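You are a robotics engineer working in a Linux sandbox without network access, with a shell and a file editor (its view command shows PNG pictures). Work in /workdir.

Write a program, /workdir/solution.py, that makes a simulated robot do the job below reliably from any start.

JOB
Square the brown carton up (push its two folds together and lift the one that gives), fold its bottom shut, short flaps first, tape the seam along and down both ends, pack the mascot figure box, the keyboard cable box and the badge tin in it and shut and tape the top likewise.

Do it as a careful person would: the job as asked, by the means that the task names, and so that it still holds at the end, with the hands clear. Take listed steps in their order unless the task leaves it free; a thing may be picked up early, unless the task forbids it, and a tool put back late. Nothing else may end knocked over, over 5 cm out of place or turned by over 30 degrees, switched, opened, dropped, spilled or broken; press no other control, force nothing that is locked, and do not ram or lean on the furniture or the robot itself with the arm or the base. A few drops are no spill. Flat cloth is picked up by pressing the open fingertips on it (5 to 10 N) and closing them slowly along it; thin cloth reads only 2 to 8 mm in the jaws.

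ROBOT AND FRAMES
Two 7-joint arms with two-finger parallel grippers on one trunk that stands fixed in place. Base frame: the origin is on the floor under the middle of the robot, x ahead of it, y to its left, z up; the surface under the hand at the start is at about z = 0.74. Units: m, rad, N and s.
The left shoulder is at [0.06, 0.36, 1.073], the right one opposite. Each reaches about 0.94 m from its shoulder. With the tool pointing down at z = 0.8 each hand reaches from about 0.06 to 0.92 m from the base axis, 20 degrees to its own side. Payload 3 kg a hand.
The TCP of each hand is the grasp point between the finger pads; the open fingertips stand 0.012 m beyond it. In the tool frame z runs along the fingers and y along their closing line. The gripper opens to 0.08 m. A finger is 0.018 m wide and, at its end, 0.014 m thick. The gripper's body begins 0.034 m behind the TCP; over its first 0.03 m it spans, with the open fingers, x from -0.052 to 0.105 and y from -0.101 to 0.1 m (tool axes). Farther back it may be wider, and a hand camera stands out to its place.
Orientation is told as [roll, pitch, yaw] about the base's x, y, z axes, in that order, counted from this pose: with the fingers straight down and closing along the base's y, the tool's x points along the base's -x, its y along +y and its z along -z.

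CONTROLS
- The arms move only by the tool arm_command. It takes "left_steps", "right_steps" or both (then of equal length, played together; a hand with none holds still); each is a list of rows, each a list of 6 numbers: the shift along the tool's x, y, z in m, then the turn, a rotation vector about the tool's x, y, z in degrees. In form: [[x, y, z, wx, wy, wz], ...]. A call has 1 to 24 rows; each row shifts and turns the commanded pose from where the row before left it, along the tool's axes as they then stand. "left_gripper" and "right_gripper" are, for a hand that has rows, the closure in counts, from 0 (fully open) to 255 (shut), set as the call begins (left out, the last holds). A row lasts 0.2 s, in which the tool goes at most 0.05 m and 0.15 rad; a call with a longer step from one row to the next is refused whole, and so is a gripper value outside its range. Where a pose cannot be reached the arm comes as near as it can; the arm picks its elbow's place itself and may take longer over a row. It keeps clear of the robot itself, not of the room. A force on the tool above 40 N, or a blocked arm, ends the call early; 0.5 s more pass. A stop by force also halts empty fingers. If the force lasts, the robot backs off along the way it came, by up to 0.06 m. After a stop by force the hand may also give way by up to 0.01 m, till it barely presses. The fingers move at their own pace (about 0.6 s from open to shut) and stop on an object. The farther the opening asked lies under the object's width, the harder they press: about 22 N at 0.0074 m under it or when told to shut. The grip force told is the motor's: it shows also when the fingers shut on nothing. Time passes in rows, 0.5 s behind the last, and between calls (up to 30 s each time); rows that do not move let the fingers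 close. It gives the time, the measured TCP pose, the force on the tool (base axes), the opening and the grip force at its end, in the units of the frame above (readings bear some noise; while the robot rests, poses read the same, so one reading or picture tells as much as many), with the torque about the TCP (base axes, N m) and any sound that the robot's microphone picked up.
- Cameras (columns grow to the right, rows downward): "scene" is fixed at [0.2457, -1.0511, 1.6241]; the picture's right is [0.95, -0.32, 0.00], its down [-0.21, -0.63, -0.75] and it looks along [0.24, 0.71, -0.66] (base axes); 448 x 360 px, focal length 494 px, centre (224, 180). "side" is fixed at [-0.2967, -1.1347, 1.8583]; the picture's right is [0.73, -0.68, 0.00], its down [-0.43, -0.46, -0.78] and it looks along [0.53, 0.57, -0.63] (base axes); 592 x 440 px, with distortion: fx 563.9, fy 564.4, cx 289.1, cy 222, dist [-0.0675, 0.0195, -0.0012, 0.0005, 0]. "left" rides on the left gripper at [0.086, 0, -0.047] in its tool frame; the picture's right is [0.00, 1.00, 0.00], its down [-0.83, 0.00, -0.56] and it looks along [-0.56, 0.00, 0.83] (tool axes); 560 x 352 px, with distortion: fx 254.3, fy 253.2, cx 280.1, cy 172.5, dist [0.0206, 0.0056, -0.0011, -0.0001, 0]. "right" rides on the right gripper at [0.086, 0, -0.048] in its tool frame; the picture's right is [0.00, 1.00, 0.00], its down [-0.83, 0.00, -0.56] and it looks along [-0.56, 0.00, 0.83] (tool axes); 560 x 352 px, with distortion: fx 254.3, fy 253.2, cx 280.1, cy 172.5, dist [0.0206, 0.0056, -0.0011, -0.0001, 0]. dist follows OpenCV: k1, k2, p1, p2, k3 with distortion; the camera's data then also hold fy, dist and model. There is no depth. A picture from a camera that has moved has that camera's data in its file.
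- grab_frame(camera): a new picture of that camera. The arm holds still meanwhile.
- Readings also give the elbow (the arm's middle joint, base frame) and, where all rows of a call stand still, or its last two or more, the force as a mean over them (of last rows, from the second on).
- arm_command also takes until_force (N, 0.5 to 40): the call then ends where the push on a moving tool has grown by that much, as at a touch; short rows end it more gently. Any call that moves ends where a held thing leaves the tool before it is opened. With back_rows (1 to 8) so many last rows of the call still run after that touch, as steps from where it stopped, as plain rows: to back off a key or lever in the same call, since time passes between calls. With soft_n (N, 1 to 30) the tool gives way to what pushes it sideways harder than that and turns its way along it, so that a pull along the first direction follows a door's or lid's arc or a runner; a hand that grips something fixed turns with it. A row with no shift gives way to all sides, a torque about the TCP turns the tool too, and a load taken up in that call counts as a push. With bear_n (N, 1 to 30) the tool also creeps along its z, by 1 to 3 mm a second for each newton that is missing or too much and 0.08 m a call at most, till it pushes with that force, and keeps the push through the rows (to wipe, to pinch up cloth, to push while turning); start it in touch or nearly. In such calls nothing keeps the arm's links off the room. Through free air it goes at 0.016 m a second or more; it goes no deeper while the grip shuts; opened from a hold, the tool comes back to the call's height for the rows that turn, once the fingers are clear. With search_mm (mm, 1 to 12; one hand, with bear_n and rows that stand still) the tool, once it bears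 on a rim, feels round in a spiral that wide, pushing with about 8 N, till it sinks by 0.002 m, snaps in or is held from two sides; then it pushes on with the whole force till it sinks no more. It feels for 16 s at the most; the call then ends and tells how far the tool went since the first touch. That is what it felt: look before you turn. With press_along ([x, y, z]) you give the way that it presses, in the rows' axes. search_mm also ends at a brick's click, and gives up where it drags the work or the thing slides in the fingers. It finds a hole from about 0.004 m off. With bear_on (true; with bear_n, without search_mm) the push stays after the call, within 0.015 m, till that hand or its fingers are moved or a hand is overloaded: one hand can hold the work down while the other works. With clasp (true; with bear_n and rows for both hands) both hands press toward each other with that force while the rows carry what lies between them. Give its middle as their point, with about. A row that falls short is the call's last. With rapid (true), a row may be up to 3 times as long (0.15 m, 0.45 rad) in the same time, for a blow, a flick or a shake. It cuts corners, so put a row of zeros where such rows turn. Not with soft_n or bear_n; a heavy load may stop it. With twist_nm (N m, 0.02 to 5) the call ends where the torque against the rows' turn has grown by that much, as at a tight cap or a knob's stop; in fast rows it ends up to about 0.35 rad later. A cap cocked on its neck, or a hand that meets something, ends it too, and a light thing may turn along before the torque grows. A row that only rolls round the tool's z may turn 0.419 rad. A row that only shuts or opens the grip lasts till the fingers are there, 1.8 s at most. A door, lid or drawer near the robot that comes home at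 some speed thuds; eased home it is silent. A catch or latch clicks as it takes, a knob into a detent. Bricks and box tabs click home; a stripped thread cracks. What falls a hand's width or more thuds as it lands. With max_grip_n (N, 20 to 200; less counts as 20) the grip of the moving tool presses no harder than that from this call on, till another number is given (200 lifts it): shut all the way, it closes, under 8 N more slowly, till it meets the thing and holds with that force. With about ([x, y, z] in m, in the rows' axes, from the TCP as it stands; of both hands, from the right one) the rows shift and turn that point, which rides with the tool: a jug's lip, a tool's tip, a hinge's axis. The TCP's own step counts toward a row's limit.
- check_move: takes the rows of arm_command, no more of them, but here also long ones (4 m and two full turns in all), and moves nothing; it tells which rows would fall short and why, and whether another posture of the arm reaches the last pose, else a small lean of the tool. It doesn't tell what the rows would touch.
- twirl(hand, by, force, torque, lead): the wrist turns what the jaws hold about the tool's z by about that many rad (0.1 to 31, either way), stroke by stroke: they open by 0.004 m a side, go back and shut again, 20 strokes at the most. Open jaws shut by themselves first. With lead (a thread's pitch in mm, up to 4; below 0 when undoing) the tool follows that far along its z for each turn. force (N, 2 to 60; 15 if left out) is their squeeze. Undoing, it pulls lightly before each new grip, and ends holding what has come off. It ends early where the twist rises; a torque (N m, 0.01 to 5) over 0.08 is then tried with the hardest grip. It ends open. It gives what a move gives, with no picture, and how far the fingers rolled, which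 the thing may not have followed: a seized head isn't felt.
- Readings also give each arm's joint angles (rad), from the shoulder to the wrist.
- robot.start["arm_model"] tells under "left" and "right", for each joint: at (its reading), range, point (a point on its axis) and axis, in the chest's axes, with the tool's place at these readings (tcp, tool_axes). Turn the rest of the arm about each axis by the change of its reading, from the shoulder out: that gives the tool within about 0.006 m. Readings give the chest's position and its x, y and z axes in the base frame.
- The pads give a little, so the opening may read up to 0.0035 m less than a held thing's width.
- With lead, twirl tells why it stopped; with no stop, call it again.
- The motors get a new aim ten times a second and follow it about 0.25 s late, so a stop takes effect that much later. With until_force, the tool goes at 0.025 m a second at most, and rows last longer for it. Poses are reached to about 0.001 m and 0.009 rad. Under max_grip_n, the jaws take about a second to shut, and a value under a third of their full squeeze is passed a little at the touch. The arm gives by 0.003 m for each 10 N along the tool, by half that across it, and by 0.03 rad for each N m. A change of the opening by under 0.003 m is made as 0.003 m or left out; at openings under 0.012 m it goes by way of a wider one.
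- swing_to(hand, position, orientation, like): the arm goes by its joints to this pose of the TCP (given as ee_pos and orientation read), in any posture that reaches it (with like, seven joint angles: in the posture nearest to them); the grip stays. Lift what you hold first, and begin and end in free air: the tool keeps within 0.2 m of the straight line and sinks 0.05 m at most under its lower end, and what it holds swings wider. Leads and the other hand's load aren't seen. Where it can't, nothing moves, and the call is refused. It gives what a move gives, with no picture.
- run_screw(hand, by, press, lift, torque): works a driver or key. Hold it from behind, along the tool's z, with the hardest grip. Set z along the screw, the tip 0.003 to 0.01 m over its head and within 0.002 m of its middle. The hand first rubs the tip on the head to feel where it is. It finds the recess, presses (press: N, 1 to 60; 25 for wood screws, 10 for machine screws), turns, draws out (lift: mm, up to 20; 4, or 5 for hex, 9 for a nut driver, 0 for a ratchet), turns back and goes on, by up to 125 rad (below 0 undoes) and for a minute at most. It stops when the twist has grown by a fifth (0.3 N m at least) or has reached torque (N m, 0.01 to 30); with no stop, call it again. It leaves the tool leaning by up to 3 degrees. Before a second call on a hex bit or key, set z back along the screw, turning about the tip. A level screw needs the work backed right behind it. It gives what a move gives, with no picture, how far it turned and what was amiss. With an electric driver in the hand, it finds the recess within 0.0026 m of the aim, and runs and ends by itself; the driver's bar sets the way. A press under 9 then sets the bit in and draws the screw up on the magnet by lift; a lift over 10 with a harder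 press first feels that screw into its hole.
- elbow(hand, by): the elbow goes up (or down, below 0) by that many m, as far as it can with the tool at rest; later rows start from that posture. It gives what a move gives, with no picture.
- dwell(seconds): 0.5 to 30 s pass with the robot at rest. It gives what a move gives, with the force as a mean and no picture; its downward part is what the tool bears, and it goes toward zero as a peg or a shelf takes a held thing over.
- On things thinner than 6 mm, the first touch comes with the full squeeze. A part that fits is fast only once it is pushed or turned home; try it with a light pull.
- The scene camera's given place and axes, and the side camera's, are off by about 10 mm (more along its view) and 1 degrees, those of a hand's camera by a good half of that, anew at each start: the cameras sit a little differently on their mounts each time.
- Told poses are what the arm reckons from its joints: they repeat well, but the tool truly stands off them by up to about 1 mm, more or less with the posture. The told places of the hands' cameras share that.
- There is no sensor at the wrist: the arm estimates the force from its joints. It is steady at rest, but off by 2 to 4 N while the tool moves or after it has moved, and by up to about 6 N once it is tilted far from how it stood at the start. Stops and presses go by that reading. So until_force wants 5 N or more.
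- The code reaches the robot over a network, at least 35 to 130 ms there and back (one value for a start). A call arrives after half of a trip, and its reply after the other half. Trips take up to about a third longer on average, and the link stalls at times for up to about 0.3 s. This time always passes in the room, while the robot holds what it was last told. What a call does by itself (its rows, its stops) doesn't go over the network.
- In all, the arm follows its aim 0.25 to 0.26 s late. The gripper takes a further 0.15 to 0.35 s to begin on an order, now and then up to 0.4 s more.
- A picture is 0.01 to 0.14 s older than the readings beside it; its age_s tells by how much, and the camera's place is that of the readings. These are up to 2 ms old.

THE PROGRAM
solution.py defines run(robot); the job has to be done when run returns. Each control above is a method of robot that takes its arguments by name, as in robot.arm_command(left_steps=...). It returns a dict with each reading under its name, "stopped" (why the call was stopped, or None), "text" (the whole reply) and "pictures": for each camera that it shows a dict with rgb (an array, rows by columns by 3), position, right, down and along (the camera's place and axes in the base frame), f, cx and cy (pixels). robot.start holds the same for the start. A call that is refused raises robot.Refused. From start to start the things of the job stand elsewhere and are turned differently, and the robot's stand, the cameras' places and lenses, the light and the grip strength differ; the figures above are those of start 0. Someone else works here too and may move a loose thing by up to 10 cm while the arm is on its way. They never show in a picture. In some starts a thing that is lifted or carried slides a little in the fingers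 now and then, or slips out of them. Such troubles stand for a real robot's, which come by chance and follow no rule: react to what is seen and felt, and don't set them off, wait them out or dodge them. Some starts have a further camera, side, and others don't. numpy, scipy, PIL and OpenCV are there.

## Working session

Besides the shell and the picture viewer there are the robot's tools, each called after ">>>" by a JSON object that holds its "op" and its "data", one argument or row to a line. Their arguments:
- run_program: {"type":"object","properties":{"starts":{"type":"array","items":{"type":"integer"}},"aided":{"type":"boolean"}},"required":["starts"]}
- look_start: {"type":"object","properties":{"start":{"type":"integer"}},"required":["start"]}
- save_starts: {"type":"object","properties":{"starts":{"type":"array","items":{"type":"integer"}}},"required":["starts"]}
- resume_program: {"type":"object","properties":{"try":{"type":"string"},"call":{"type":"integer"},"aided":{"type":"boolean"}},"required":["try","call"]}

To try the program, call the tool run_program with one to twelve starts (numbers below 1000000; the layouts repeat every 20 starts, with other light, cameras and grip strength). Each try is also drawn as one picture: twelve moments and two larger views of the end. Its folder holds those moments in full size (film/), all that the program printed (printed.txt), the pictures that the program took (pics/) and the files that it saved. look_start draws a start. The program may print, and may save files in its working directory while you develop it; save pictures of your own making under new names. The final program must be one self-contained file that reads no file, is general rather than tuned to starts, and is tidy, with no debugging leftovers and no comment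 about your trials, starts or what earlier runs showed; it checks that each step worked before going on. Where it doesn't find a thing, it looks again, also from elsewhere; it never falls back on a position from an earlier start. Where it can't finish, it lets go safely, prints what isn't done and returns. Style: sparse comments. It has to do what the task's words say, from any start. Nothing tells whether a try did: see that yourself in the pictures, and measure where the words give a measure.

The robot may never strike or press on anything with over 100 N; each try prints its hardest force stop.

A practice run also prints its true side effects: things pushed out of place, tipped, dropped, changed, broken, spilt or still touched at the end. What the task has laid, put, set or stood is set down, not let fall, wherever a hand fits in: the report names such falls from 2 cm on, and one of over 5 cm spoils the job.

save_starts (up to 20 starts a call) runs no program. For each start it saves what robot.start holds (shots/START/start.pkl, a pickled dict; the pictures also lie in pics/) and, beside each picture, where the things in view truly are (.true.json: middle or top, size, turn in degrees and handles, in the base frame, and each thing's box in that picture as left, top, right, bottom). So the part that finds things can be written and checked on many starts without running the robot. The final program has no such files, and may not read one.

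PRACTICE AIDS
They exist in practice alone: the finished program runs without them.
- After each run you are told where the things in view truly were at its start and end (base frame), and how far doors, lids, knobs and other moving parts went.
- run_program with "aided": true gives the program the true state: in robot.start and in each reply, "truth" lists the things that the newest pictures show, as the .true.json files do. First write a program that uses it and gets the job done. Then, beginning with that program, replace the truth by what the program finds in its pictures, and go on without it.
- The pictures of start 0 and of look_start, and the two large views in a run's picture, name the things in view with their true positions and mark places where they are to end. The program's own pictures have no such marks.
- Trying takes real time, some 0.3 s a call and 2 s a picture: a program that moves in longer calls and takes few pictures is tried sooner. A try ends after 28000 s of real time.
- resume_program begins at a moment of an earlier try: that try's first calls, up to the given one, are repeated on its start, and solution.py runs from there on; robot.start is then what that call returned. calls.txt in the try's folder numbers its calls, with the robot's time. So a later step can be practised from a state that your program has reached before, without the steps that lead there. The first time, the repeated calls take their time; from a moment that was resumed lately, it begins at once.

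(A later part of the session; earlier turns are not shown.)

```bash
cd /workdir && sed -n 1,375p src/steps.py
```

```text
# ---------------------------------------------------------------- the job

SURVEY = (((0.36, 0.22, 1.20), (0.60, 0.20), 0), ((0.45, 0.12, 1.16), (0.52, 0.30), 50),
          ((0.50, 0.24, 1.20), (0.50, 0.20), 0), ((0.48, 0.40, 1.16), (0.56, 0.20), -50),
          ((0.60, 0.42, 1.18), (0.52, 0.16), -100))
PARKED = {'left': (vec(0.42, 0.25, CLEAR), down(-20)), 'right': (vec(0.46, -0.52, CLEAR), down(20))}
GUN_WRIST, PINCH_WRIST, CLASP_WRIST, RIGHT_WRIST = (1.8, 0.2, 1.1), (1.7, 0.8, 0.3), (1.5, 0.8, 1.2), (0.3, 0.6, 0.3)
# the roller's place along the seam, its height and the gun's tilt before and after a strip
HOVER = (-0.19, 0.05, -20)
# where the end walls are clasped: distance from the taped face, offset from the middle
TIPPING, RISING = (0.034, 0.042), (0.088, 0.033)
# lean and depth of the grip; tilt, offset and the least height of the hand at which the thing touches down in the carton
GRASPS = dict(zip(ITEMS, ((24, 0.009), (31, 0.005), (-18, 0.002))))
SETTINGS = dict(zip(ITEMS, ((-14, -0.012, 0.092), (18, 0.017, 0.0935), (-4, -0.002, 0))))


def spots(x, y, yaws, step=0.012):
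    return np.array([(*p, yaw) for p in lattice(*zip(x, y), step) for yaw in yaws])


def choose(candidates, gaps, enough, near, weight=0.03):
    """The spot with the most room, up to enough; of like ones the nearest."""
    best = np.argmax(np.minimum(gaps, enough) - weight * vec(*[Place(*c).gap(near) for c in candidates]))
    return Place(*candidates[best], room=gaps[best])


def check(condition, otherwise):
    if not condition:
        raise Trouble(otherwise)


class Job:
    def __init__(self, robot):
        self.arms = Arms(robot)
        self.mounts, self.views, self.items, self.lifted = {}, [], {}, []
        self.box = self.gun = self.gun_home = self.hold = self.tray = self.leaflet = self.edge = self.lane = None
        self.state = 'open'

    # ------------------------------------------------------------ looking

    def shoot(self, *hands):
        views = [View(h, self.arms.call('grab_frame', camera=h)['pictures'][h], self.arms.width(h)) for h in hands]
        return [view.correct(*self.mounts[view.hand]) for view in views] if self.mounts else views

    def scan(self, shift=0):
        """Pictures of the whole table from several places."""
        views = []
        for (x, y, z), (tx, ty), yaw in SURVEY:
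            poses = {h: viewing(vec(x + shift, s * (y + 0.08) - 0.12, z + shift), vec(tx, s * (ty - 0.04) - 0.12, TABLE), s * yaw)
                     for h, s in SIDE.items()}
            if views:
                self.arms.move(**poses)
            else:
                self.arms.travel(grip=dict.fromkeys(HANDS, OPEN), **poses)
            views += self.shoot(*HANDS)
        return views

    def survey(self):
        views, self.mounts = [], {}
        for shift in (0, 0.04, -0.03):
            views += self.scan(shift)
            if not self.mounts:
                errors = mount_errors(views)
                self.mounts = {h: (errors[h], table_tint([v for v in views if v.hand == h])) for h in HANDS}
                views = [view.correct(*self.mounts[view.hand]) for view in views]
            self.tray, self.leaflet = self.tray or find_tray(views), self.leaflet or find_leaflet(views)
            self.box = self.box or find_flat(views, MIDDLE, WHOLE_TABLE)
            self.gun = self.gun or find_gun(views, MIDDLE, WHOLE_TABLE)
            self.items = {n: self.items.get(n) or find_item(views, MIDDLE, WHOLE_TABLE, n, self.tray) for n in ITEMS}
            missing = [n for n, found in {'carton': self.box, 'tape gun': self.gun, **self.items}.items() if not found]
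            if not missing and self.tray and self.leaflet:
                break
            views = views[-10:]
        check(not missing, f'not seen: {", ".join(missing)}')
        self.edge, self.lane = find_table_edge(views), self.gun.y + 0.29
        note('survey', self.box, self.gun, *self.items.values(), self.tray, self.leaflet, self.edge)

    def spot(self, what, near, look, find):
        """Finds a thing from close by; where it is not, looks all over the table and then closely again."""
        for tries in range(4):
            self.views = look(near, 0.02 * tries)
            found = find(self.views, near, NEARBY)
            note('SPOT', what, found)
            if found and np.linalg.norm(found.at() - near.at()) < 0.05:
                return found
            near = found or tries and find(self.scan(0.02 * (tries - 1)), MIDDLE, WHOLE_TABLE) or near
        raise Trouble(f'the {what} is not seen')

    def moved_to(self, place, find, *hands):
        """A last look before touching a thing: its new place, if it is no longer where it was."""
        found = find(self.shoot(*hands), place, NEARBY)
        note('LATE', found, found and found.gap(place, 180))
        return found if found and found.gap(place, 180) > 0.016 else None

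    def carton_finder(self, *ways):
        return lambda *where: find_carton(*where, ways, self.state)

    def look_at_flat(self):
        def look(flat, higher):
            spot = Place(flat.x, flat.y, np.clip(flat.yaw, -115, -65))
            self.arms.travel(grip=dict.fromkeys(HANDS, OPEN), **{
                h: viewing(spot.at(-0.24 * s, 0, 0.27 + higher), spot.at(-0.07 * s), spot.yaw + 90 - 90 * s) for h, s in SIDE.items()})
            return self.shoot(*HANDS)

        self.box = self.spot('flat carton', self.box, look, find_flat)

    def look_at_box(self, *ways, aside=0):
        def look(box, back):
            spot = Place(box.x, box.y, np.interp(box.yaw, (90, TAPING_YAW), (90, 113)))
            self.arms.travel(grip=dict.fromkeys(HANDS, OPEN), **{
                h: viewing(spot.at(0.23 * s, 0.1 - back - aside, 0.42 + back), spot.at(0.04 * s, 0, 0.1), spot.yaw - 90 - 58 * s)
                for h, s in SIDE.items()})
            return self.shoot(*HANDS)

        self.box = self.spot('carton', self.box, look, self.carton_finder(*ways))

    def confirm(self, test, looks=3):
        """Tries a test on the last pictures of the carton, then on ones from other places."""
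        views = self.views
        for aside in (0.07, -0.05)[:looks - 1]:
            if not test(views, self.box):
                self.look_at_box(self.box.up, aside=aside)
                views = views + self.views
        return test(views, self.box)

    def expect(self, place):
        """Notes where the carton should have come to stand."""
        self.box = Place(place.x, place.y, place.yaw % 180, up=self.box.up, flaps=None)

    # ------------------------------------------------------------ finding room

    def fixed(self):
        return (gun_solids(self.gun) + ([solid(self.tray, TRAY)] if self.tray else [])
                + ([leaflet_solid(self.leaflet)] if self.leaflet else []))

    def solids(self, but=None):
        return self.fixed() + [item_solid(name, item) for name, item in self.items.items() if name != but]

    def patch(self, yaws, x=(0.12, 0.29), step=0.012):
        """Spots between the tape gun and the things to pack."""
        return spots(self.edge + vec(*x), self.lane + vec(-0.1, 0.1), yaws, step)

    def folding_room(self, candidates):
        """The room there is to fold and pack the carton at these spots."""
        rim = RIM['top']
        shape = underside(outline(END, FACE), hand_points(
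            at_walls(ORIGIN, END, rim, 25, 0.01), on_short_flaps(ORIGIN, rim, -0.03, 0.045), on_short_flaps(ORIGIN, rim, 0.022, -0.018),
            *[pinching_long_flap(ORIGIN, rim, h, a, b) for h in HANDS for a, b in ((0, 0), (0, 0.05), (35, 0), (66, 0))]))
        reaching = hand_points(*map(self.best_grasp, self.items)) * vec(1, 1, 0) + TABLE * Z if self.items else ORIGIN.at()[None]
        x, yaw = candidates[:, 0], candidates[:, 2]
        return np.min([room(shape, candidates, self.fixed()),
                       [distance(reaching, [solid(Place(*c), (2 * END, 2 * FACE, 0.3), -0.1)]).min() for c in candidates],
                       0.02 + leeway([{'left': in_box(ORIGIN, 20, 0.017, 0.25)}, on_long_flaps(ORIGIN, RIM['bottom'], 10, 0.08)], candidates),
                       x - 0.44, x - self.edge - 0.1, 0.045 - 0.005 * np.abs(yaw - 91)], 0)

    def taping_room(self, candidates):
        """The room there is to tape the carton at these spots and to turn it right round."""
        rim = RIM[self.box.up]
        moments = [at_walls(Place(0, 0, -turn), half, rim, 0, 0.015) for turn in range(0, 91, 15) for half in (END, FACE)]
        shape = underside([ORIGIN.at() + np.hypot(END, FACE) * heading(a) for a in range(0, 360, 8)],
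                          hand_points(at_walls(ORIGIN, END, rim, 25, 0.015), *moments))
        return np.min([room(shape, candidates, self.solids()), candidates[:, 0] - self.edge - 0.1, candidates[:, 0] - 0.42,
                       0.015 + leeway(moments + [{'left': on_seam(ORIGIN, rim, 0.05, 0.08)}], candidates)], 0)

    def free_spot(self, body, moments, x, near):
        candidates = in_reach(moments, self.patch(range(77, 98, 5), x))
        spot = choose(candidates, room(underside(body, hand_points(*moments)), candidates, self.solids()), 0.018, near, 0.06)
        note('flip', spot, spot.room)
        return spot

    # ------------------------------------------------------------ squaring up

    def make_room(self):
        """Slides the flat carton until the fingers fit beside both folds."""
        body = outline(0.18, 0.126)
        shape = underside(hand_points(squeeze(ORIGIN, *SQUEEZE[0][:4], -0.005)), body)
        moments = [squeeze(ORIGIN, *key) for key in SQUEEZE]
        for tries in range(10):
            self.look_at_flat()
            flat, solids = self.box, self.solids()
            candidates = in_reach(moments, self.patch(range(-110, -69, 5), step=0.006))
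            goal = choose(candidates, room(shape, candidates, solids), 0.012, flat, 0.05)
            gap = room(shape, flat.spot, solids)[0]
            note('flat', flat, gap, goal, goal.room)
            if (abs(flat.yaw + 90) < 26 and flat.x > self.edge + 0.105 and gap > min(0.004, goal.room - 0.001 * (2 + tries))
                    and (leeway(moments, flat.spot)[0] > 0 or flat.gap(goal) < 0.02)):
                return
            turn = wrap(goal.yaw - flat.yaw)
            stops = self.patch(flat.yaw + np.clip(turn * np.linspace(0.4 * (abs(turn) > 45), 1, 5), -45, 45))
            stops = np.vstack([goal.spot[:int(abs(turn) <= 45)], stops])
            ends = [flat.spot, goal.spot] if abs(turn) < 90 else [flat.spot]
            gaps = np.min([room(body, end + k * (stops - end), solids) for end in ends for k in np.linspace(0.15, 1, 7)], 0)
            self.slide(choose(stops, gaps, min(0.002, room(body, flat.spot, solids)[0]), goal, 0.02))
        raise Trouble('there is no room to squeeze the carton')

    def slide(self, goal):
        arms, flat = self.arms, self.box
        turn = wrap(goal.yaw - flat.yaw)
        start = Place(flat.x, flat.y, -90 - min(turn, 0))
        end = Place(goal.x, goal.y, start.yaw + turn)
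        note('slide', goal)
        arms.play([on_flat(start, 0.1)], grip=dict.fromkeys(HANDS, counts(0.04)))
        if not self.moved_to(flat, find_flat, *HANDS):
            arms.play([on_flat(start, 0.012)])
            arms.play([on_flat(start, -0.003)], 0.005)
            arms.play([on_flat(start.toward(end, k), -0.003) for k in np.linspace(0, 1, 3 + int(abs(turn) / 4))], 0.012)
            arms.play([on_flat(end, 0.008)], 0.006)
            self.box = Place(goal.x, goal.y, goal.yaw, up='flat')

    def raise_carton(self):
        """Pushes the folds together, lifts the one that gives until the walls have passed square, and stands it up."""
        arms, flat = self.arms, self.box
        moments = [upend(ORIGIN, 0.126, 90, s) for s in (0, 0.027, 0.054)]
        candidates = in_reach(moments, self.patch(range(-105, -69, 5), (0.11, 0.29)))
        stand = choose(candidates, room(underside(outline(0.1, 0.14), hand_points(*moments)), candidates, self.solids()), 0.02, flat)
        note('stand', stand, stand.room)
        keys = np.array(SQUEEZE, float)
        beside = squeeze(flat, *keys[0, :4], -0.005)
        arms.play([{h: shifted(p, 0.08 * Z) for h, p in beside.items()}], grip=dict.fromkeys(HANDS, counts(0.049)))
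        if self.moved_to(flat, find_flat, *HANDS):
            return
        arms.play([{h: shifted(p, 0.025 * Z) for h, p in beside.items()}])
        arms.play([beside], 0.008)
        note('beside', *[arms.lag(h) * 1000 for h in HANDS])
        check(max(arms.lag(h)[2] for h in HANDS) < 0.003, 'a finger came down on the carton')
        arms.play([squeeze(flat, *keys[0])], 0.004)
        keys[:2, 4] += np.clip(0.0005 * (26 - (arms.force('right') - arms.force('left')) @ flat.u / 2), 0, 0.008)
        arms.play([squeeze(flat, *keys[0])], 0.002)
        note('pressed', *[arms.lag(h) * 1000 for h in HANDS])
        check(arms.pressed_apart(flat.u) > 0.008, 'the fingers miss the folds')
        arms.play([squeeze(flat, *key) for key in ramp(keys[:2], (2, 9, 9, 9, 1)) + ramp(keys[1:3], (3.5, 4, 4, 4, 1))[1:]])
        note('lifted', *[arms.lag(h) * 1000 for h in HANDS])
        turned = flat.moved(0.03, 0, min(-92 - flat.yaw, 0)).moved(-0.03)
        arms.play([squeeze(flat.toward(turned, np.clip((key[1] - 25) / 25 + (key[0] > 128), 0, 1)), *key)
                   for key in ramp(keys[2:], (4.5, 4, 4, 4, 1))[1:]])
        note('diamond', *[arms.lag(h) * 1000 for h in HANDS])
        check(arms.pressed_apart(turned.u) > 0.0015, 'the carton has not opened')
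        start = turned.moved(*(sum(p for p, _ in squeeze(ORIGIN, *SQUEEZE[-1]).values())[:2] / 2))
        arms.play([upend(start, z, 0) for z in (0.16, 0.175, 0.195)]
                  + [upend(start.toward(stand, k), 0.21, 90 * k) for k in np.linspace(0, 1, 16)]
                  + [upend(stand, z, 90) for z in (0.18, 0.15, 0.135, 0.13, 0.126)])
        note('stood', *[arms.lag(h) * 1000 for h in HANDS])
        arms.play([upend(stand, 0.126, 90, s) for s in (0.002, 0.005, 0.012, 0.02, 0.03, 0.04, 0.048, 0.056)])
        arms.play([upend(stand, z, 90, s) for z, s in ((0.14, 0.064), (0.18, 0.08), (0.34, 0.09))])
        self.box.up = 'bottom'
        self.expect(stand.moved(turn=141))

    def square_up(self):
        for _ in range(4):
            if self.box.up == 'flat':
                self.make_room()
                self.raise_carton()
            if self.box.up != 'flat':
                self.look_at_box('bottom', 'flat')
            if self.box.up == 'bottom':
                return
        raise Trouble('the carton stays flat')

    # ------------------------------------------------------------ moving the standing carton

    def carry(self, goal):
        """Takes the open carton by its near flap."""
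        arms, box, rim = self.arms, self.box, RIM[self.box.up]
        lift = 0.008 if box.up == 'bottom' or len(self.items) == len(ITEMS) else 0
        arms.travel(right=PARKED['right'], left=over_near_flap(box, rim, 0.06), grip={'left': counts(0.05)})
        arms.move(0.02, left=over_near_flap(box, rim))
        arms.grip(left=SHUT)
        note('pinch', arms.width('left'))
        if arms.holds('left', BOARD):
            arms.move(0.02, left=[over_near_flap(box.toward(goal, k), rim, lift) for k in np.linspace(0, 1, 6)])
            arms.move(0.004, left=over_near_flap(goal, rim))
            self.expect(goal)
        arms.grip(left=counts(0.04))
        arms.move(left=shifted(arms.aim['left'], 0.06 * Z))

    def bring_home(self, slack=0):
        """Carries the open carton to where there is room to work on it, unless it has that."""
        candidates = spots((0.45, 0.58), self.lane + vec(-0.1, 0.1), (88, 91, 94))
        home = choose(candidates, self.folding_room(candidates), 0.035, Place(0.51, -0.16, 91))
        for tries in range(5):
            note('home', home, home.room, self.folding_room(self.box.spot)[0])
            if self.folding_room(self.box.spot)[0] > min(0.015, home.room - 0.006) - slack - 0.003 * tries:
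                return
            self.carry(home)
            self.look_at_box(self.box.up)
        raise Trouble('the carton cannot be moved into reach')

    def shove(self, goal, turn):
        """Slides the carton between the open fingers of both hands, turning it by about a right angle at most."""
        arms, box = self.arms, self.box
        quarters = round((80 - box.yaw - turn / 2) / 90)
        start, half = box.moved(turn=90 * quarters), FACE if quarters % 2 else END
        stop = Place(goal.x, goal.y, start.yaw + turn)

        def hands(place, *offsets):
            return at_walls(place, half, RIM[box.up], max(25 * (self.state != 'shut'), (place.yaw - 55) / 6), *offsets)

        arms.travel(**hands(start, END - half + 0.04, 0.1), grip=dict.fromkeys(HANDS, counts(0.06)))
        arms.play([hands(start, 0.02, 0.05), hands(start, 0.015)], 0.02)
        arms.play([hands(start, -0.004)], 0.005)
        arms.play([hands(start.toward(stop, k), -0.004) for k in np.linspace(0, 1, 3 + int(abs(turn) / 4))[1:]], 0.014)
        note('turned', *[arms.lag(h) * 1000 for h in HANDS])
        self.expect(Place(goal.x, goal.y, box.yaw + turn))
        arms.play([hands(stop, 0.008)], 0.005)
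        arms.play([hands(stop, 0.012, 0.05)] + [hands(stop.moved(turn=k * max(75 - stop.yaw, 0)), END - half + 0.04, 0.11)
                                                for k in (0, 0.33, 0.67, 1)])

    def turn(self, angle, goal, fits):
        """Shoves the carton until it has turned by the angle and stands at the goal, or where it fits as well."""
        for tries in range(7):
            if abs(angle) < 4 + tries and fits(0.002 * tries):
                return
            before, step = self.box, angle if abs(angle) < 98 else 90 * np.sign(angle)
            self.shove(goal, step)
            self.look_at_box(before.up)
            angle -= step + wrap(self.box.yaw - before.yaw - step, 180)
        raise Trouble('the carton does not turn')

    def turn_for_taping(self, more=0):
        candidates = spots((0.44, 0.58), self.lane + vec(-0.06, 0.14), (TAPING_YAW,))
        goal = choose(candidates, self.taping_room(candidates), 0.03, self.box)
        note('taping', goal, goal.room, self.taping_room(self.box.spot)[0])
        self.turn(wrap(TAPING_YAW - self.box.yaw, 180) + more, goal,
                  lambda slack: self.taping_room(self.box.spot)[0] > min(0.015, goal.room - 0.008) - slack)

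    # ------------------------------------------------------------ folding

    def fold_short_flaps(self):
        arms, box, rim = self.arms, self.box, RIM[self.box.up]
        arms.travel(**on_short_flaps(box, rim, -0.035, 0.13), grip=dict.fromkeys(HANDS, OPEN))
        arms.play([on_short_flaps(box, rim, -0.03, 0.045)])
        arms.play([on_short_flaps(box, rim, 0.022, 0.045), on_short_flaps(box, rim, 0.022, 0.002)], 0.008)
        arms.play([on_short_flaps(box, rim, 0.022, -0.016)], 0.005)
        note('shorts', *[arms.lag(h) * 1000 for h in HANDS])
        arms.play([on_short_flaps(box, rim, 0.022, 0.06)], 0.015)
        arms.play([on_short_flaps(box, rim, 0, 0.12)])
        self.state = 'shorts'

    def fold_long_flaps(self):
        """Bends the far flap over the short ones while they are held down, then the near one."""
        arms, box, rim = self.arms, self.box, RIM[self.box.up]
        near, far = (angle * (angle > 12) for angle in box.flaps[2:])

        def pinch(hand, angle, back=0):
            return pinching_long_flap(box, rim, hand, angle, back)

        arms.travel(PINCH_WRIST, {'left': counts(0.04)}, left=pinch('left', far, 0.05))
        arms.travel(grip={'right': OPEN}, right=across_short_flaps(box, rim, 0.05))
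        arms.move(0.012, left=pinch('left', far), right=across_short_flaps(box, rim, -0.004))
        arms.grip(left=SHUT)
        note('far pinched', arms.width('left'), arms.lag('right') * 1000)
        check(arms.holds('left', BOARD), 'the far flap is not in the fingers')
        arms.move(left=[pinch('left', a) for a in np.linspace(far, 36, 13)[1:]])
        arms.move(right=[across_short_flaps(box, rim, 0.12), shifted(across_short_flaps(box, rim, 0.18), -0.1 * box.u)])
        arms.travel(RIGHT_WRIST, {'right': counts(0.04)}, right=pinch('right', near, 0.05))
        arms.move(0.012, left=[pinch('left', a) for a in range(42, 67, 6)],
                  right=[pinch('right', near, b) for b in np.linspace(0.04, 0, 5)])
        arms.grip(right=SHUT)
        note('near pinched', arms.width('right'))
        check(arms.holds('right', BOARD), 'the near flap is not in the fingers')
        arms.move(right=[pinch('right', a) for a in (*range(3, 30, 3), *range(30, 67, 6)) if a > min(near, 60)])
        arms.play([{h: pinch(h, a) for h in HANDS} for a in range(60, 35, -6)])
        arms.grip(**dict.fromkeys(HANDS, counts(0.035)))
        arms.play([{h: pinch(h, 36, 0.05) for h in HANDS}], 0.02)

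    def crease(self):
        """Presses both long flaps flat, so that they spring back only half way."""
        arms, box, rim = self.arms, self.box, RIM[self.box.up]
        arms.travel(**on_long_flaps(box, rim, 10), grip=dict.fromkeys(HANDS, SHUT))
        arms.play([on_long_flaps(box, rim, a) for a in range(15, 96, 5)])
        note('creased', *[arms.lag(h) * 1000 for h in HANDS])
        arms.play([on_long_flaps(box, rim, a) for a in range(85, 24, -15)] + [on_long_flaps(box, rim, 25, 0.08)])
        self.state = 'ajar'
```

```bash
cd /workdir && sed -n 376,720p src/steps.py
```

```text
    def fold(self, end):
        for _ in range(7):
            self.look_at_box(end)
            if max(self.box.flaps[2:]) < 12:
                self.bring_home(0.012 * (min(self.box.flaps[:2]) > 40))
            shorts, longs = self.box.flaps[:2], self.box.flaps[2:]
            if self.state == 'ajar' and min(longs) > 20:
                return
            if max(longs) < 12 and min(shorts) < 40:
                self.fold_short_flaps()
                continue
            if min(longs) < 12:
                self.fold_long_flaps()
            self.crease()
        raise Trouble('the flaps do not stay folded')

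    # ------------------------------------------------------------ taping

    def with_gun(self, *poses):
        return [compose(pose, self.hold) for pose in poses]

    def look_at_gun(self):
        def look(gun, higher):
            arms, pose = self.arms, compose(gun_lying(gun, 0.16 + higher), on_handle(GUN_LEAN))
            if angle_between(pose, arms.aim['right']) > 0.5:
                arms.travel(right=PARKED['right'])
                arms.swing('right', pose, GUN_WRIST)
            arms.move(right=pose, grip={'right': counts(0.042)})
            return self.shoot('right')

        self.gun = self.spot('tape gun', self.gun, look, find_gun)

    def measure_hold(self, sag=0):
        """Tells whether the tape gun is still in the fingers much as it was taken."""
        found = self.arms.holds('right', HANDLE_WIDTH) and find_hold(self.shoot('right')[0], self.arms.pose('right'))
        if found:
            self.hold = on_handle(*found, sag)
        note('HOLD', sag, found)
        return found and abs(found[0] - GUN_LEAN) < 14 and np.linalg.norm(found[1]) < 0.009

    def take_gun(self):
        arms = self.arms
        for _ in range(4):
            self.look_at_gun()
            self.hold = on_handle(GUN_LEAN)
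            arms.move(right=self.with_gun(gun_lying(self.gun, 0.04)))
            if arms.move(0.008, right=self.with_gun(gun_lying(self.gun)), until_force=12, must=False):
                arms.grip(right=SHUT)
                if self.measure_hold():
                    self.gun_home = self.gun_home or self.gun
                    arms.move(0.02, right=self.with_gun(gun_lying(self.gun, 0.06)))
                    return
                arms.grip(right=counts(0.042))
            arms.move(right=shifted(arms.aim['right'], 0.1 * Z))
        raise Trouble('the tape gun cannot be picked up')

    def gun_path(self):
        """Hand poses from above the gun's place to where it hangs beside the carton's right end."""
        (start, R), (goal, goal_R) = self.with_gun(gun_lying(self.gun_home, 0.06), rolling(self.box, *HOVER))
        turn = Rotation.from_matrix(goal_R @ R.T).as_rotvec()
        turn -= 2 * np.pi * unit(turn) * (turn @ R[:, 2] > 0)
        return [(start + k * (goal - start) + 4 * k * (1 - k) * vec(0, -0.06, 0.04), Rotation.from_rotvec(k * turn).as_matrix() @ R)
                for k in np.linspace(0, 1, 25)]

    def return_gun(self):
        arms, home = self.arms, self.gun_home
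        for _ in range(3):
            path = self.gun_path()
            arms.move(0.03, right=path[np.argmin([angle_between(pose, arms.aim['right']) for pose in path])::-1])
            if arms.holds('right', HANDLE_WIDTH):
                self.measure_hold()
                arms.move(0.02, right=self.with_gun(gun_lying(home, 0.06), gun_lying(home, 0.018)), until_force=12, must=False)
                arms.move(0.004, right=self.with_gun(gun_lying(home, -0.008)), until_force=8, must=False)
                note('laid', (arms.pose('right')[0] - home.at()) * 1000)
            arms.grip(right=counts(0.042))
            arms.move(right=shifted(arms.aim['right'], 0.1 * Z))
            self.gun = home
            self.look_at_gun()
            if self.gun.gap(home) < 0.03:
                return arms.swing('right', PARKED['right'])
            self.take_gun()
        raise Trouble('the tape gun is not back in its place')

    def hold_seam(self):
        arms, box, rim = self.arms, self.box, RIM[self.box.up]
        arms.travel(left=on_seam(box, rim, 0.05, 0.065), grip={'left': OPEN})
        for height, opening in ((0.028, 0.08), (0.014, 0.06), (-0.008, 0.045)):
            arms.move(0.006, left=on_seam(box, rim, 0.05, height), grip={'left': counts(opening)})
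        note('held', arms.lag('left') * 1000)
        check(0.004 < arms.lag('left')[2] < 0.012, 'the long flaps do not lie flat')

    def lay_strip(self, deeper):
        """Tapes from half way down the right end wall to beyond the middle of the seam."""
        arms, box, rim = self.arms, self.box, RIM[self.box.up]
        keys = [HOVER]

        def roll(step, *more):
            path = ramp([keys[-1], *more], (0.05, 0.05, 5))[1:]
            arms.move(step, right=self.with_gun(*[rolling(box, along, height - deeper, tilt) for along, height, tilt in path]))
            keys.extend(more)
            note('roll', vec(*more[-1]) * (1000, 1000, 1), arms.heard, arms.lag('right') * 1000)
            check(arms.holds('right', HANDLE_WIDTH), 'the tape gun has slipped out')

        try:
            for wall in (-0.114, -0.1115, -0.109):
                roll(0.03, (-0.137, -0.048, -48))
                arms.heard = ''
                roll(0.005, (wall, -0.048, -48), (wall, -0.03, -48))
                if 'rip' in arms.heard:
                    break
                roll(0.01, (-0.137, -0.03, -48))
            else:
                raise Trouble('the tape does not take')
            roll(0.008, (wall, -0.006, -48))
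            roll(0.004, (wall, 0.001, -42), (-0.111, 0.0045, -30), (-0.106, 0.0045, -22))
            roll(0.006, (-0.09, 0.0035, -18), (-0.05, 0.0035, -18))
            arms.move(0.012, left=[on_seam(box, rim, s, h) for s, h in ((0.05, 0.008), (0.092, 0.008), (0.092, -0.005))])
            roll(0.01, (0.03, 0.0035, -18))
        finally:
            arms.heard = ''
            arms.move(0.02, right=shifted(arms.aim['right'], 0.03 * Z - 0.02 * box.u))
            arms.move(0.03, right=self.with_gun(rolling(box, keys[-1][0] - 0.02, 0.06, -20), rolling(box, *HOVER)))
        note('parted', arms.heard)

    def tape_right_end(self, deeper):
        arms = self.arms
        self.take_gun()
        try:
            arms.move(0.03, right=self.gun_path())
            if self.measure_hold(2) and not self.moved_to(self.box, self.carton_finder(self.box.up), 'left'):
                self.hold_seam()
                if self.measure_hold(2):
                    self.lay_strip(deeper)
                    self.state = 'shut'
        finally:
            if arms.aim['left'][0][2] < CLEAR:
                arms.move(left=[shifted(arms.aim['left'], 0.035 * Z), shifted(arms.aim['left'], 0.13 * Z + 0.05 * self.box.u)])
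            self.return_gun()

    def tape(self, end):
        """Lays a strip from each end, turning the carton round in between; the two overlap in the middle."""
        self.look_at_box(end)
        for half_turn in (0, -180):
            self.turn_for_taping(half_turn)
            strips = 0
            while not self.confirm(shows_tape, 2 if strips else 1):
                check(strips < 3, 'the tape does not cover the seam')
                self.turn_for_taping()
                self.tape_right_end(0.001 * strips)
                self.look_at_box(end)
                strips += 1

    # ------------------------------------------------------------ turning over

    def quarter_turn(self, start, goal, corners, rolls):
        """Turns the carton about the line between its clasped end walls; corners are (v, z) from that line."""
        arms = self.arms

        def height(turn):
            return max(-v * sin(turn) - z * cos(turn) for v, z in corners)

        def hands(k, lift, left_gap=-0.005, right_gap=None):
            return clasp(start.toward(goal, k), height(90 * k) + lift, rolls[0] + k * (rolls[1] - rolls[0]),
                         left_gap, left_gap if right_gap is None else right_gap)

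        if arms.aim['left'][0][2] > CLEAR - 0.05:
            arms.travel(CLASP_WRIST, left=hands(0, 0.12, 0.03)['left'])
            arms.travel(RIGHT_WRIST, right=hands(0, 0.12, 0.03)['right'])
        arms.play([hands(0, 0.1, 0.03), hands(0, 0.04, 0.018)], grip={'left': counts(0.05), 'right': SHUT})
        arms.play([hands(0, 0, 0.012)], 0.015)
        arms.play([hands(0, 0, 0.004, 0.012), hands(0, 0, -0.004, 0.012), hands(0, 0, -0.009, -0.001)], 0.004)
        start = start.moved(-0.004)
        note('clasp', *[arms.lag(h) * 1000 for h in HANDS])
        check(arms.pressed_apart(start.u) > 0.004, 'the carton is not between the hands')
        arms.play([hands(0, 0.006), hands(0, 0.014)] + [hands(k, 0.014 + 0.02 * sin(180 * k)) for k in np.linspace(0.05, 1, 20)], 0.03)
        note('turned', *[arms.lag(h) * 1000 for h in HANDS])
        arms.play([hands(1, 0), hands(1, 0, 0.004)], 0.004)
        arms.play([hands(1, 0.003, 0.012), hands(1, 0.05, 0.018), hands(1, 0.12, 0.03)])

    def turn_over(self):
        """Tips the carton onto its near wall, then onto its taped bottom."""
        tall = RIM['bottom'] + 0.007
        for _ in range(4):
            self.look_at_box(*sorted(('bottom', 'side', 'top'), key=lambda up: up != self.box.up))
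            if self.box.up == 'top':
                return
            upright = self.free_spot(outline(END, FACE), [clasp(ORIGIN.moved(0, -RISING[1]), RISING[0], 0, 0.012, 0.012)],
                                     (0.11, 0.33), Place(0.48, self.box.y, 91))
            side = self.box
            if self.box.up == 'bottom':
                self.turn(90 - self.box.yaw, self.box, lambda slack: True)
                side = self.free_spot(outline(END, tall / 2) + tall / 2 * Y,
                                      [clasp(ORIGIN.moved(0, TIPPING[0]), FACE + TIPPING[1], 45, 0.012, 0.012),
                                       clasp(ORIGIN.moved(0, RISING[0]), FACE + RISING[1], -90, 0.012, 0.012)],
                                      (0.17, 0.38), upright.moved(0, -0.06))
                self.quarter_turn(self.box.moved(0, TIPPING[1]), side.moved(0, TIPPING[0]),
                                  [(v - TIPPING[1], TIPPING[0] - z) for v in (-FACE, FACE) for z in (0, tall)], (-45, 45))
                self.box = Place(side.x, side.y, side.yaw, up='side')
            self.quarter_turn(side.moved(0, RISING[0]), upright.moved(0, -RISING[1]),
                              [(v - RISING[0], z - RISING[1]) for v in (0, tall) for z in (-FACE, FACE)], (-90, 0))
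            self.box, self.state = Place(upright.x, upright.y, upright.yaw, up='top'), 'open'
        raise Trouble('the carton does not stand on its bottom')

    # ------------------------------------------------------------ packing

    def grasp_heading(self, name, item):
        return np.interp(item.x, (0.55, 0.7), (130, 10)) if 'tin' in name else 55 + wrap(item.yaw - 55, 180)

    def best_grasp(self, name):
        return on_item(self.items[name], *GRASPS[name], self.grasp_heading(name, self.items[name]))

    def above_grasp(self, name):
        p, R = self.best_grasp(name)
        return vec(np.clip(p[0], 0.42, 0.72), p[1], TABLE + 0.27), R

    def drag_clear(self, name):
        """Drags a thing away from what stands where the fingers have to go; tells whether that was needed."""
        item, (p, R) = self.items[name], self.best_grasp(name)
        here = Place(item.x, item.y, 0)
        shape = underside(hand_points((p, R)), p + lattice((-0.009, -0.05, 0), (0.009, 0.05, TIP)) @ R.T,
                          spread(outline(*vec(*item.size[:2]) / 2), item.spot)[0] + 0.015 * Z) - vec(item.x, item.y, 0)
        others = [solid(self.box, (2 * END, 2 * FACE, RIM['top'] + FLAP))] + self.solids(name)
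        candidates = spots(item.x + vec(-0.04, 0.04), item.y + vec(-0.04, 0.04), (0,), 0.008)
        goal = choose(candidates, room(shape, candidates, others), 0.008, here, 0.1)
        note('drag', room(shape, here.spot, others)[0], goal, goal.room)
        if room(shape, here.spot, others)[0] > min(0.001, goal.room - 0.004):
            return False
        top = item.base + item.size[2]
        self.arms.move(grip={'left': counts(0.016)}, left=[(here.at(z=top + z), down(-90)) for z in (0.2, 0.03)])
        self.arms.move(0.005, must=False, left=[(spot.at(z=top + TIP + z), down(-90))
                                                for spot, z in ((here, -0.003), (goal, -0.003), (goal, 0.01))])
        return True

    def pick(self, name):
        arms = self.arms

        def look(item, higher):
            self.arms.travel(grip={'left': counts(0.072)}, left=(
                vec(np.clip(item.x, 0.42, 0.72), item.y, TABLE + 0.27 + 2 * higher), lean(heading(self.grasp_heading(name, item)), -15)))
            return self.shoot('left')

        def find(*where):
            return find_item(*where, name, self.tray)

        for _ in range(6):
            self.items[name] = item = self.spot(name, self.items[name], look, find)
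            if self.drag_clear(name):
                continue
            p, R = self.best_grasp(name)
            arms.move(left=[self.above_grasp(name), (p + 0.09 * Z, R)])
            if self.moved_to(item, find, 'left'):
                continue
            arms.move(left=(p + 0.035 * Z, R))
            if arms.move(0.008, left=(p, R), until_force=12, must=False):
                arms.grip(left=SHUT)
                if abs(arms.width('left') - item.size[1]) < 0.005:
                    arms.move(0.03, left=[(p + 0.06 * Z, R), self.above_grasp(name)], must=False)
                    note('picked', name, arms.width('left'))
                    if arms.holds('left', item.size[1]):
                        return self.lifted.append(name)
                arms.grip(left=counts(0.072))
        raise Trouble(f'the {name} cannot be picked up')

    def put_in(self, name):
        """Lowers what the left hand holds into the carton until it touches; puts it back if it does not get down."""
        arms, (tilt, along, least) = self.arms, SETTINGS[name]
        for _ in range(3):
            self.box = self.moved_to(self.box, self.carton_finder('top'), 'right') or self.box
            way = [(arms.aim['left'][0], down(-60))] * int(arms.aim['left'][0][1] > self.box.y + 0.1)
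            arms.move(left=way + [in_box(self.box, tilt, along, height) for height in (0.27, 0.23)], must=False)
            if not arms.holds('left', self.items[name].size[1]):
                return
            arms.move(0.005, left=in_box(self.box, tilt, along, 0.07), until_force=7, must=False)
            height = arms.pose('left')[0][2] - TABLE
            note('placed', name, (arms.pose('left')[0] - self.box.at()) * 1000)
            if least * (self.lifted.count(name) < 3) < height < 0.115:
                arms.grip(left=counts(0.068))
                return arms.move(0.025, left=in_box(self.box, tilt, along, 0.26))
            arms.move(0.025, left=in_box(self.box, tilt, along, 0.27))
            if height < 0.115:
                break
        p, R = self.best_grasp(name)
        arms.move(left=[(self.above_grasp(name)[0], down(-60)), self.above_grasp(name), (p + 0.06 * Z, R), (p + 0.03 * Z, R)])
        arms.move(0.005, left=(p - 0.01 * Z, R), until_force=7, must=False)
        arms.grip(left=counts(0.072))

    def pack(self, name):
        for _ in range(5):
            self.look_at_box('top')
            if name in self.lifted and self.confirm(partial(shows_inside, ITEM_COLOURS[name]), 2):
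                return self.items.pop(name)
            self.bring_home(0.012 * (len(self.items) < len(ITEMS)))
            self.arms.travel(right=viewing(self.box.at(-0.24, 0.17, 0.43), self.box.at(-0.05, 0, 0.12), 15))
            self.pick(name)
            self.put_in(name)
        raise Trouble(f'the {name} is not in the carton')

    # ------------------------------------------------------------ the whole

    def let_go(self):
        """Sets down what a hand may carry, opens the fingers and takes the hands up."""
        arms = self.arms
        for h in HANDS:
            if arms.width(h) > 0.01 and arms.now[h + '_grasp_force'] > 10:
                arms.move(0.005, **{h: (vec(*arms.aim[h][0][:2], TABLE + 0.02), arms.aim[h][1])}, until_force=8, must=False)
            arms.move(grip={h: counts(min(max(arms.width(h) + 0.02, 0.04), 0.08))}, **{h: [arms.aim[h]] * 2}, must=False)
        low = [h for h in HANDS if arms.aim[h][0][2] < CLEAR]
        if low:
            arms.move(0.01, must=False, **{h: shifted(arms.aim[h], 0.01 * Z - 0.03 * arms.aim[h][1][:, 2]) for h in low})
            arms.move(must=False, **{h: (vec(*arms.aim[h][0][:2], CLEAR), arms.aim[h][1]) for h in low})

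    def steps(self):
        return [('find the things', self.survey), ('square the carton up', self.square_up),
                ('fold the bottom shut', partial(self.fold, 'bottom')), ('tape the bottom', partial(self.tape, 'bottom')),
                ('turn the carton over', self.turn_over), *[(f'pack the {name}', partial(self.pack, name)) for name in ITEMS],
                ('fold the top shut', partial(self.fold, 'top')), ('tape the top', partial(self.tape, 'top')),
                ('take the hands away', partial(self.arms.travel, **PARKED))]

    def attempt(self, name, step):
        for _ in range(4):
            try:
                step()
                return True
            except Trouble as trouble:
                print(f'Could not {name}: {trouble}')
                note('TROUBLE', trouble)
                self.let_go()
        return False


def run(robot):
    job = Job(robot)
    steps = job.steps()
    for k, (name, step) in enumerate(steps):
        if not job.attempt(name, step):
            print('Not done:', '; '.join(name for name, _ in steps[k:]))
            return
    print('Done')
```

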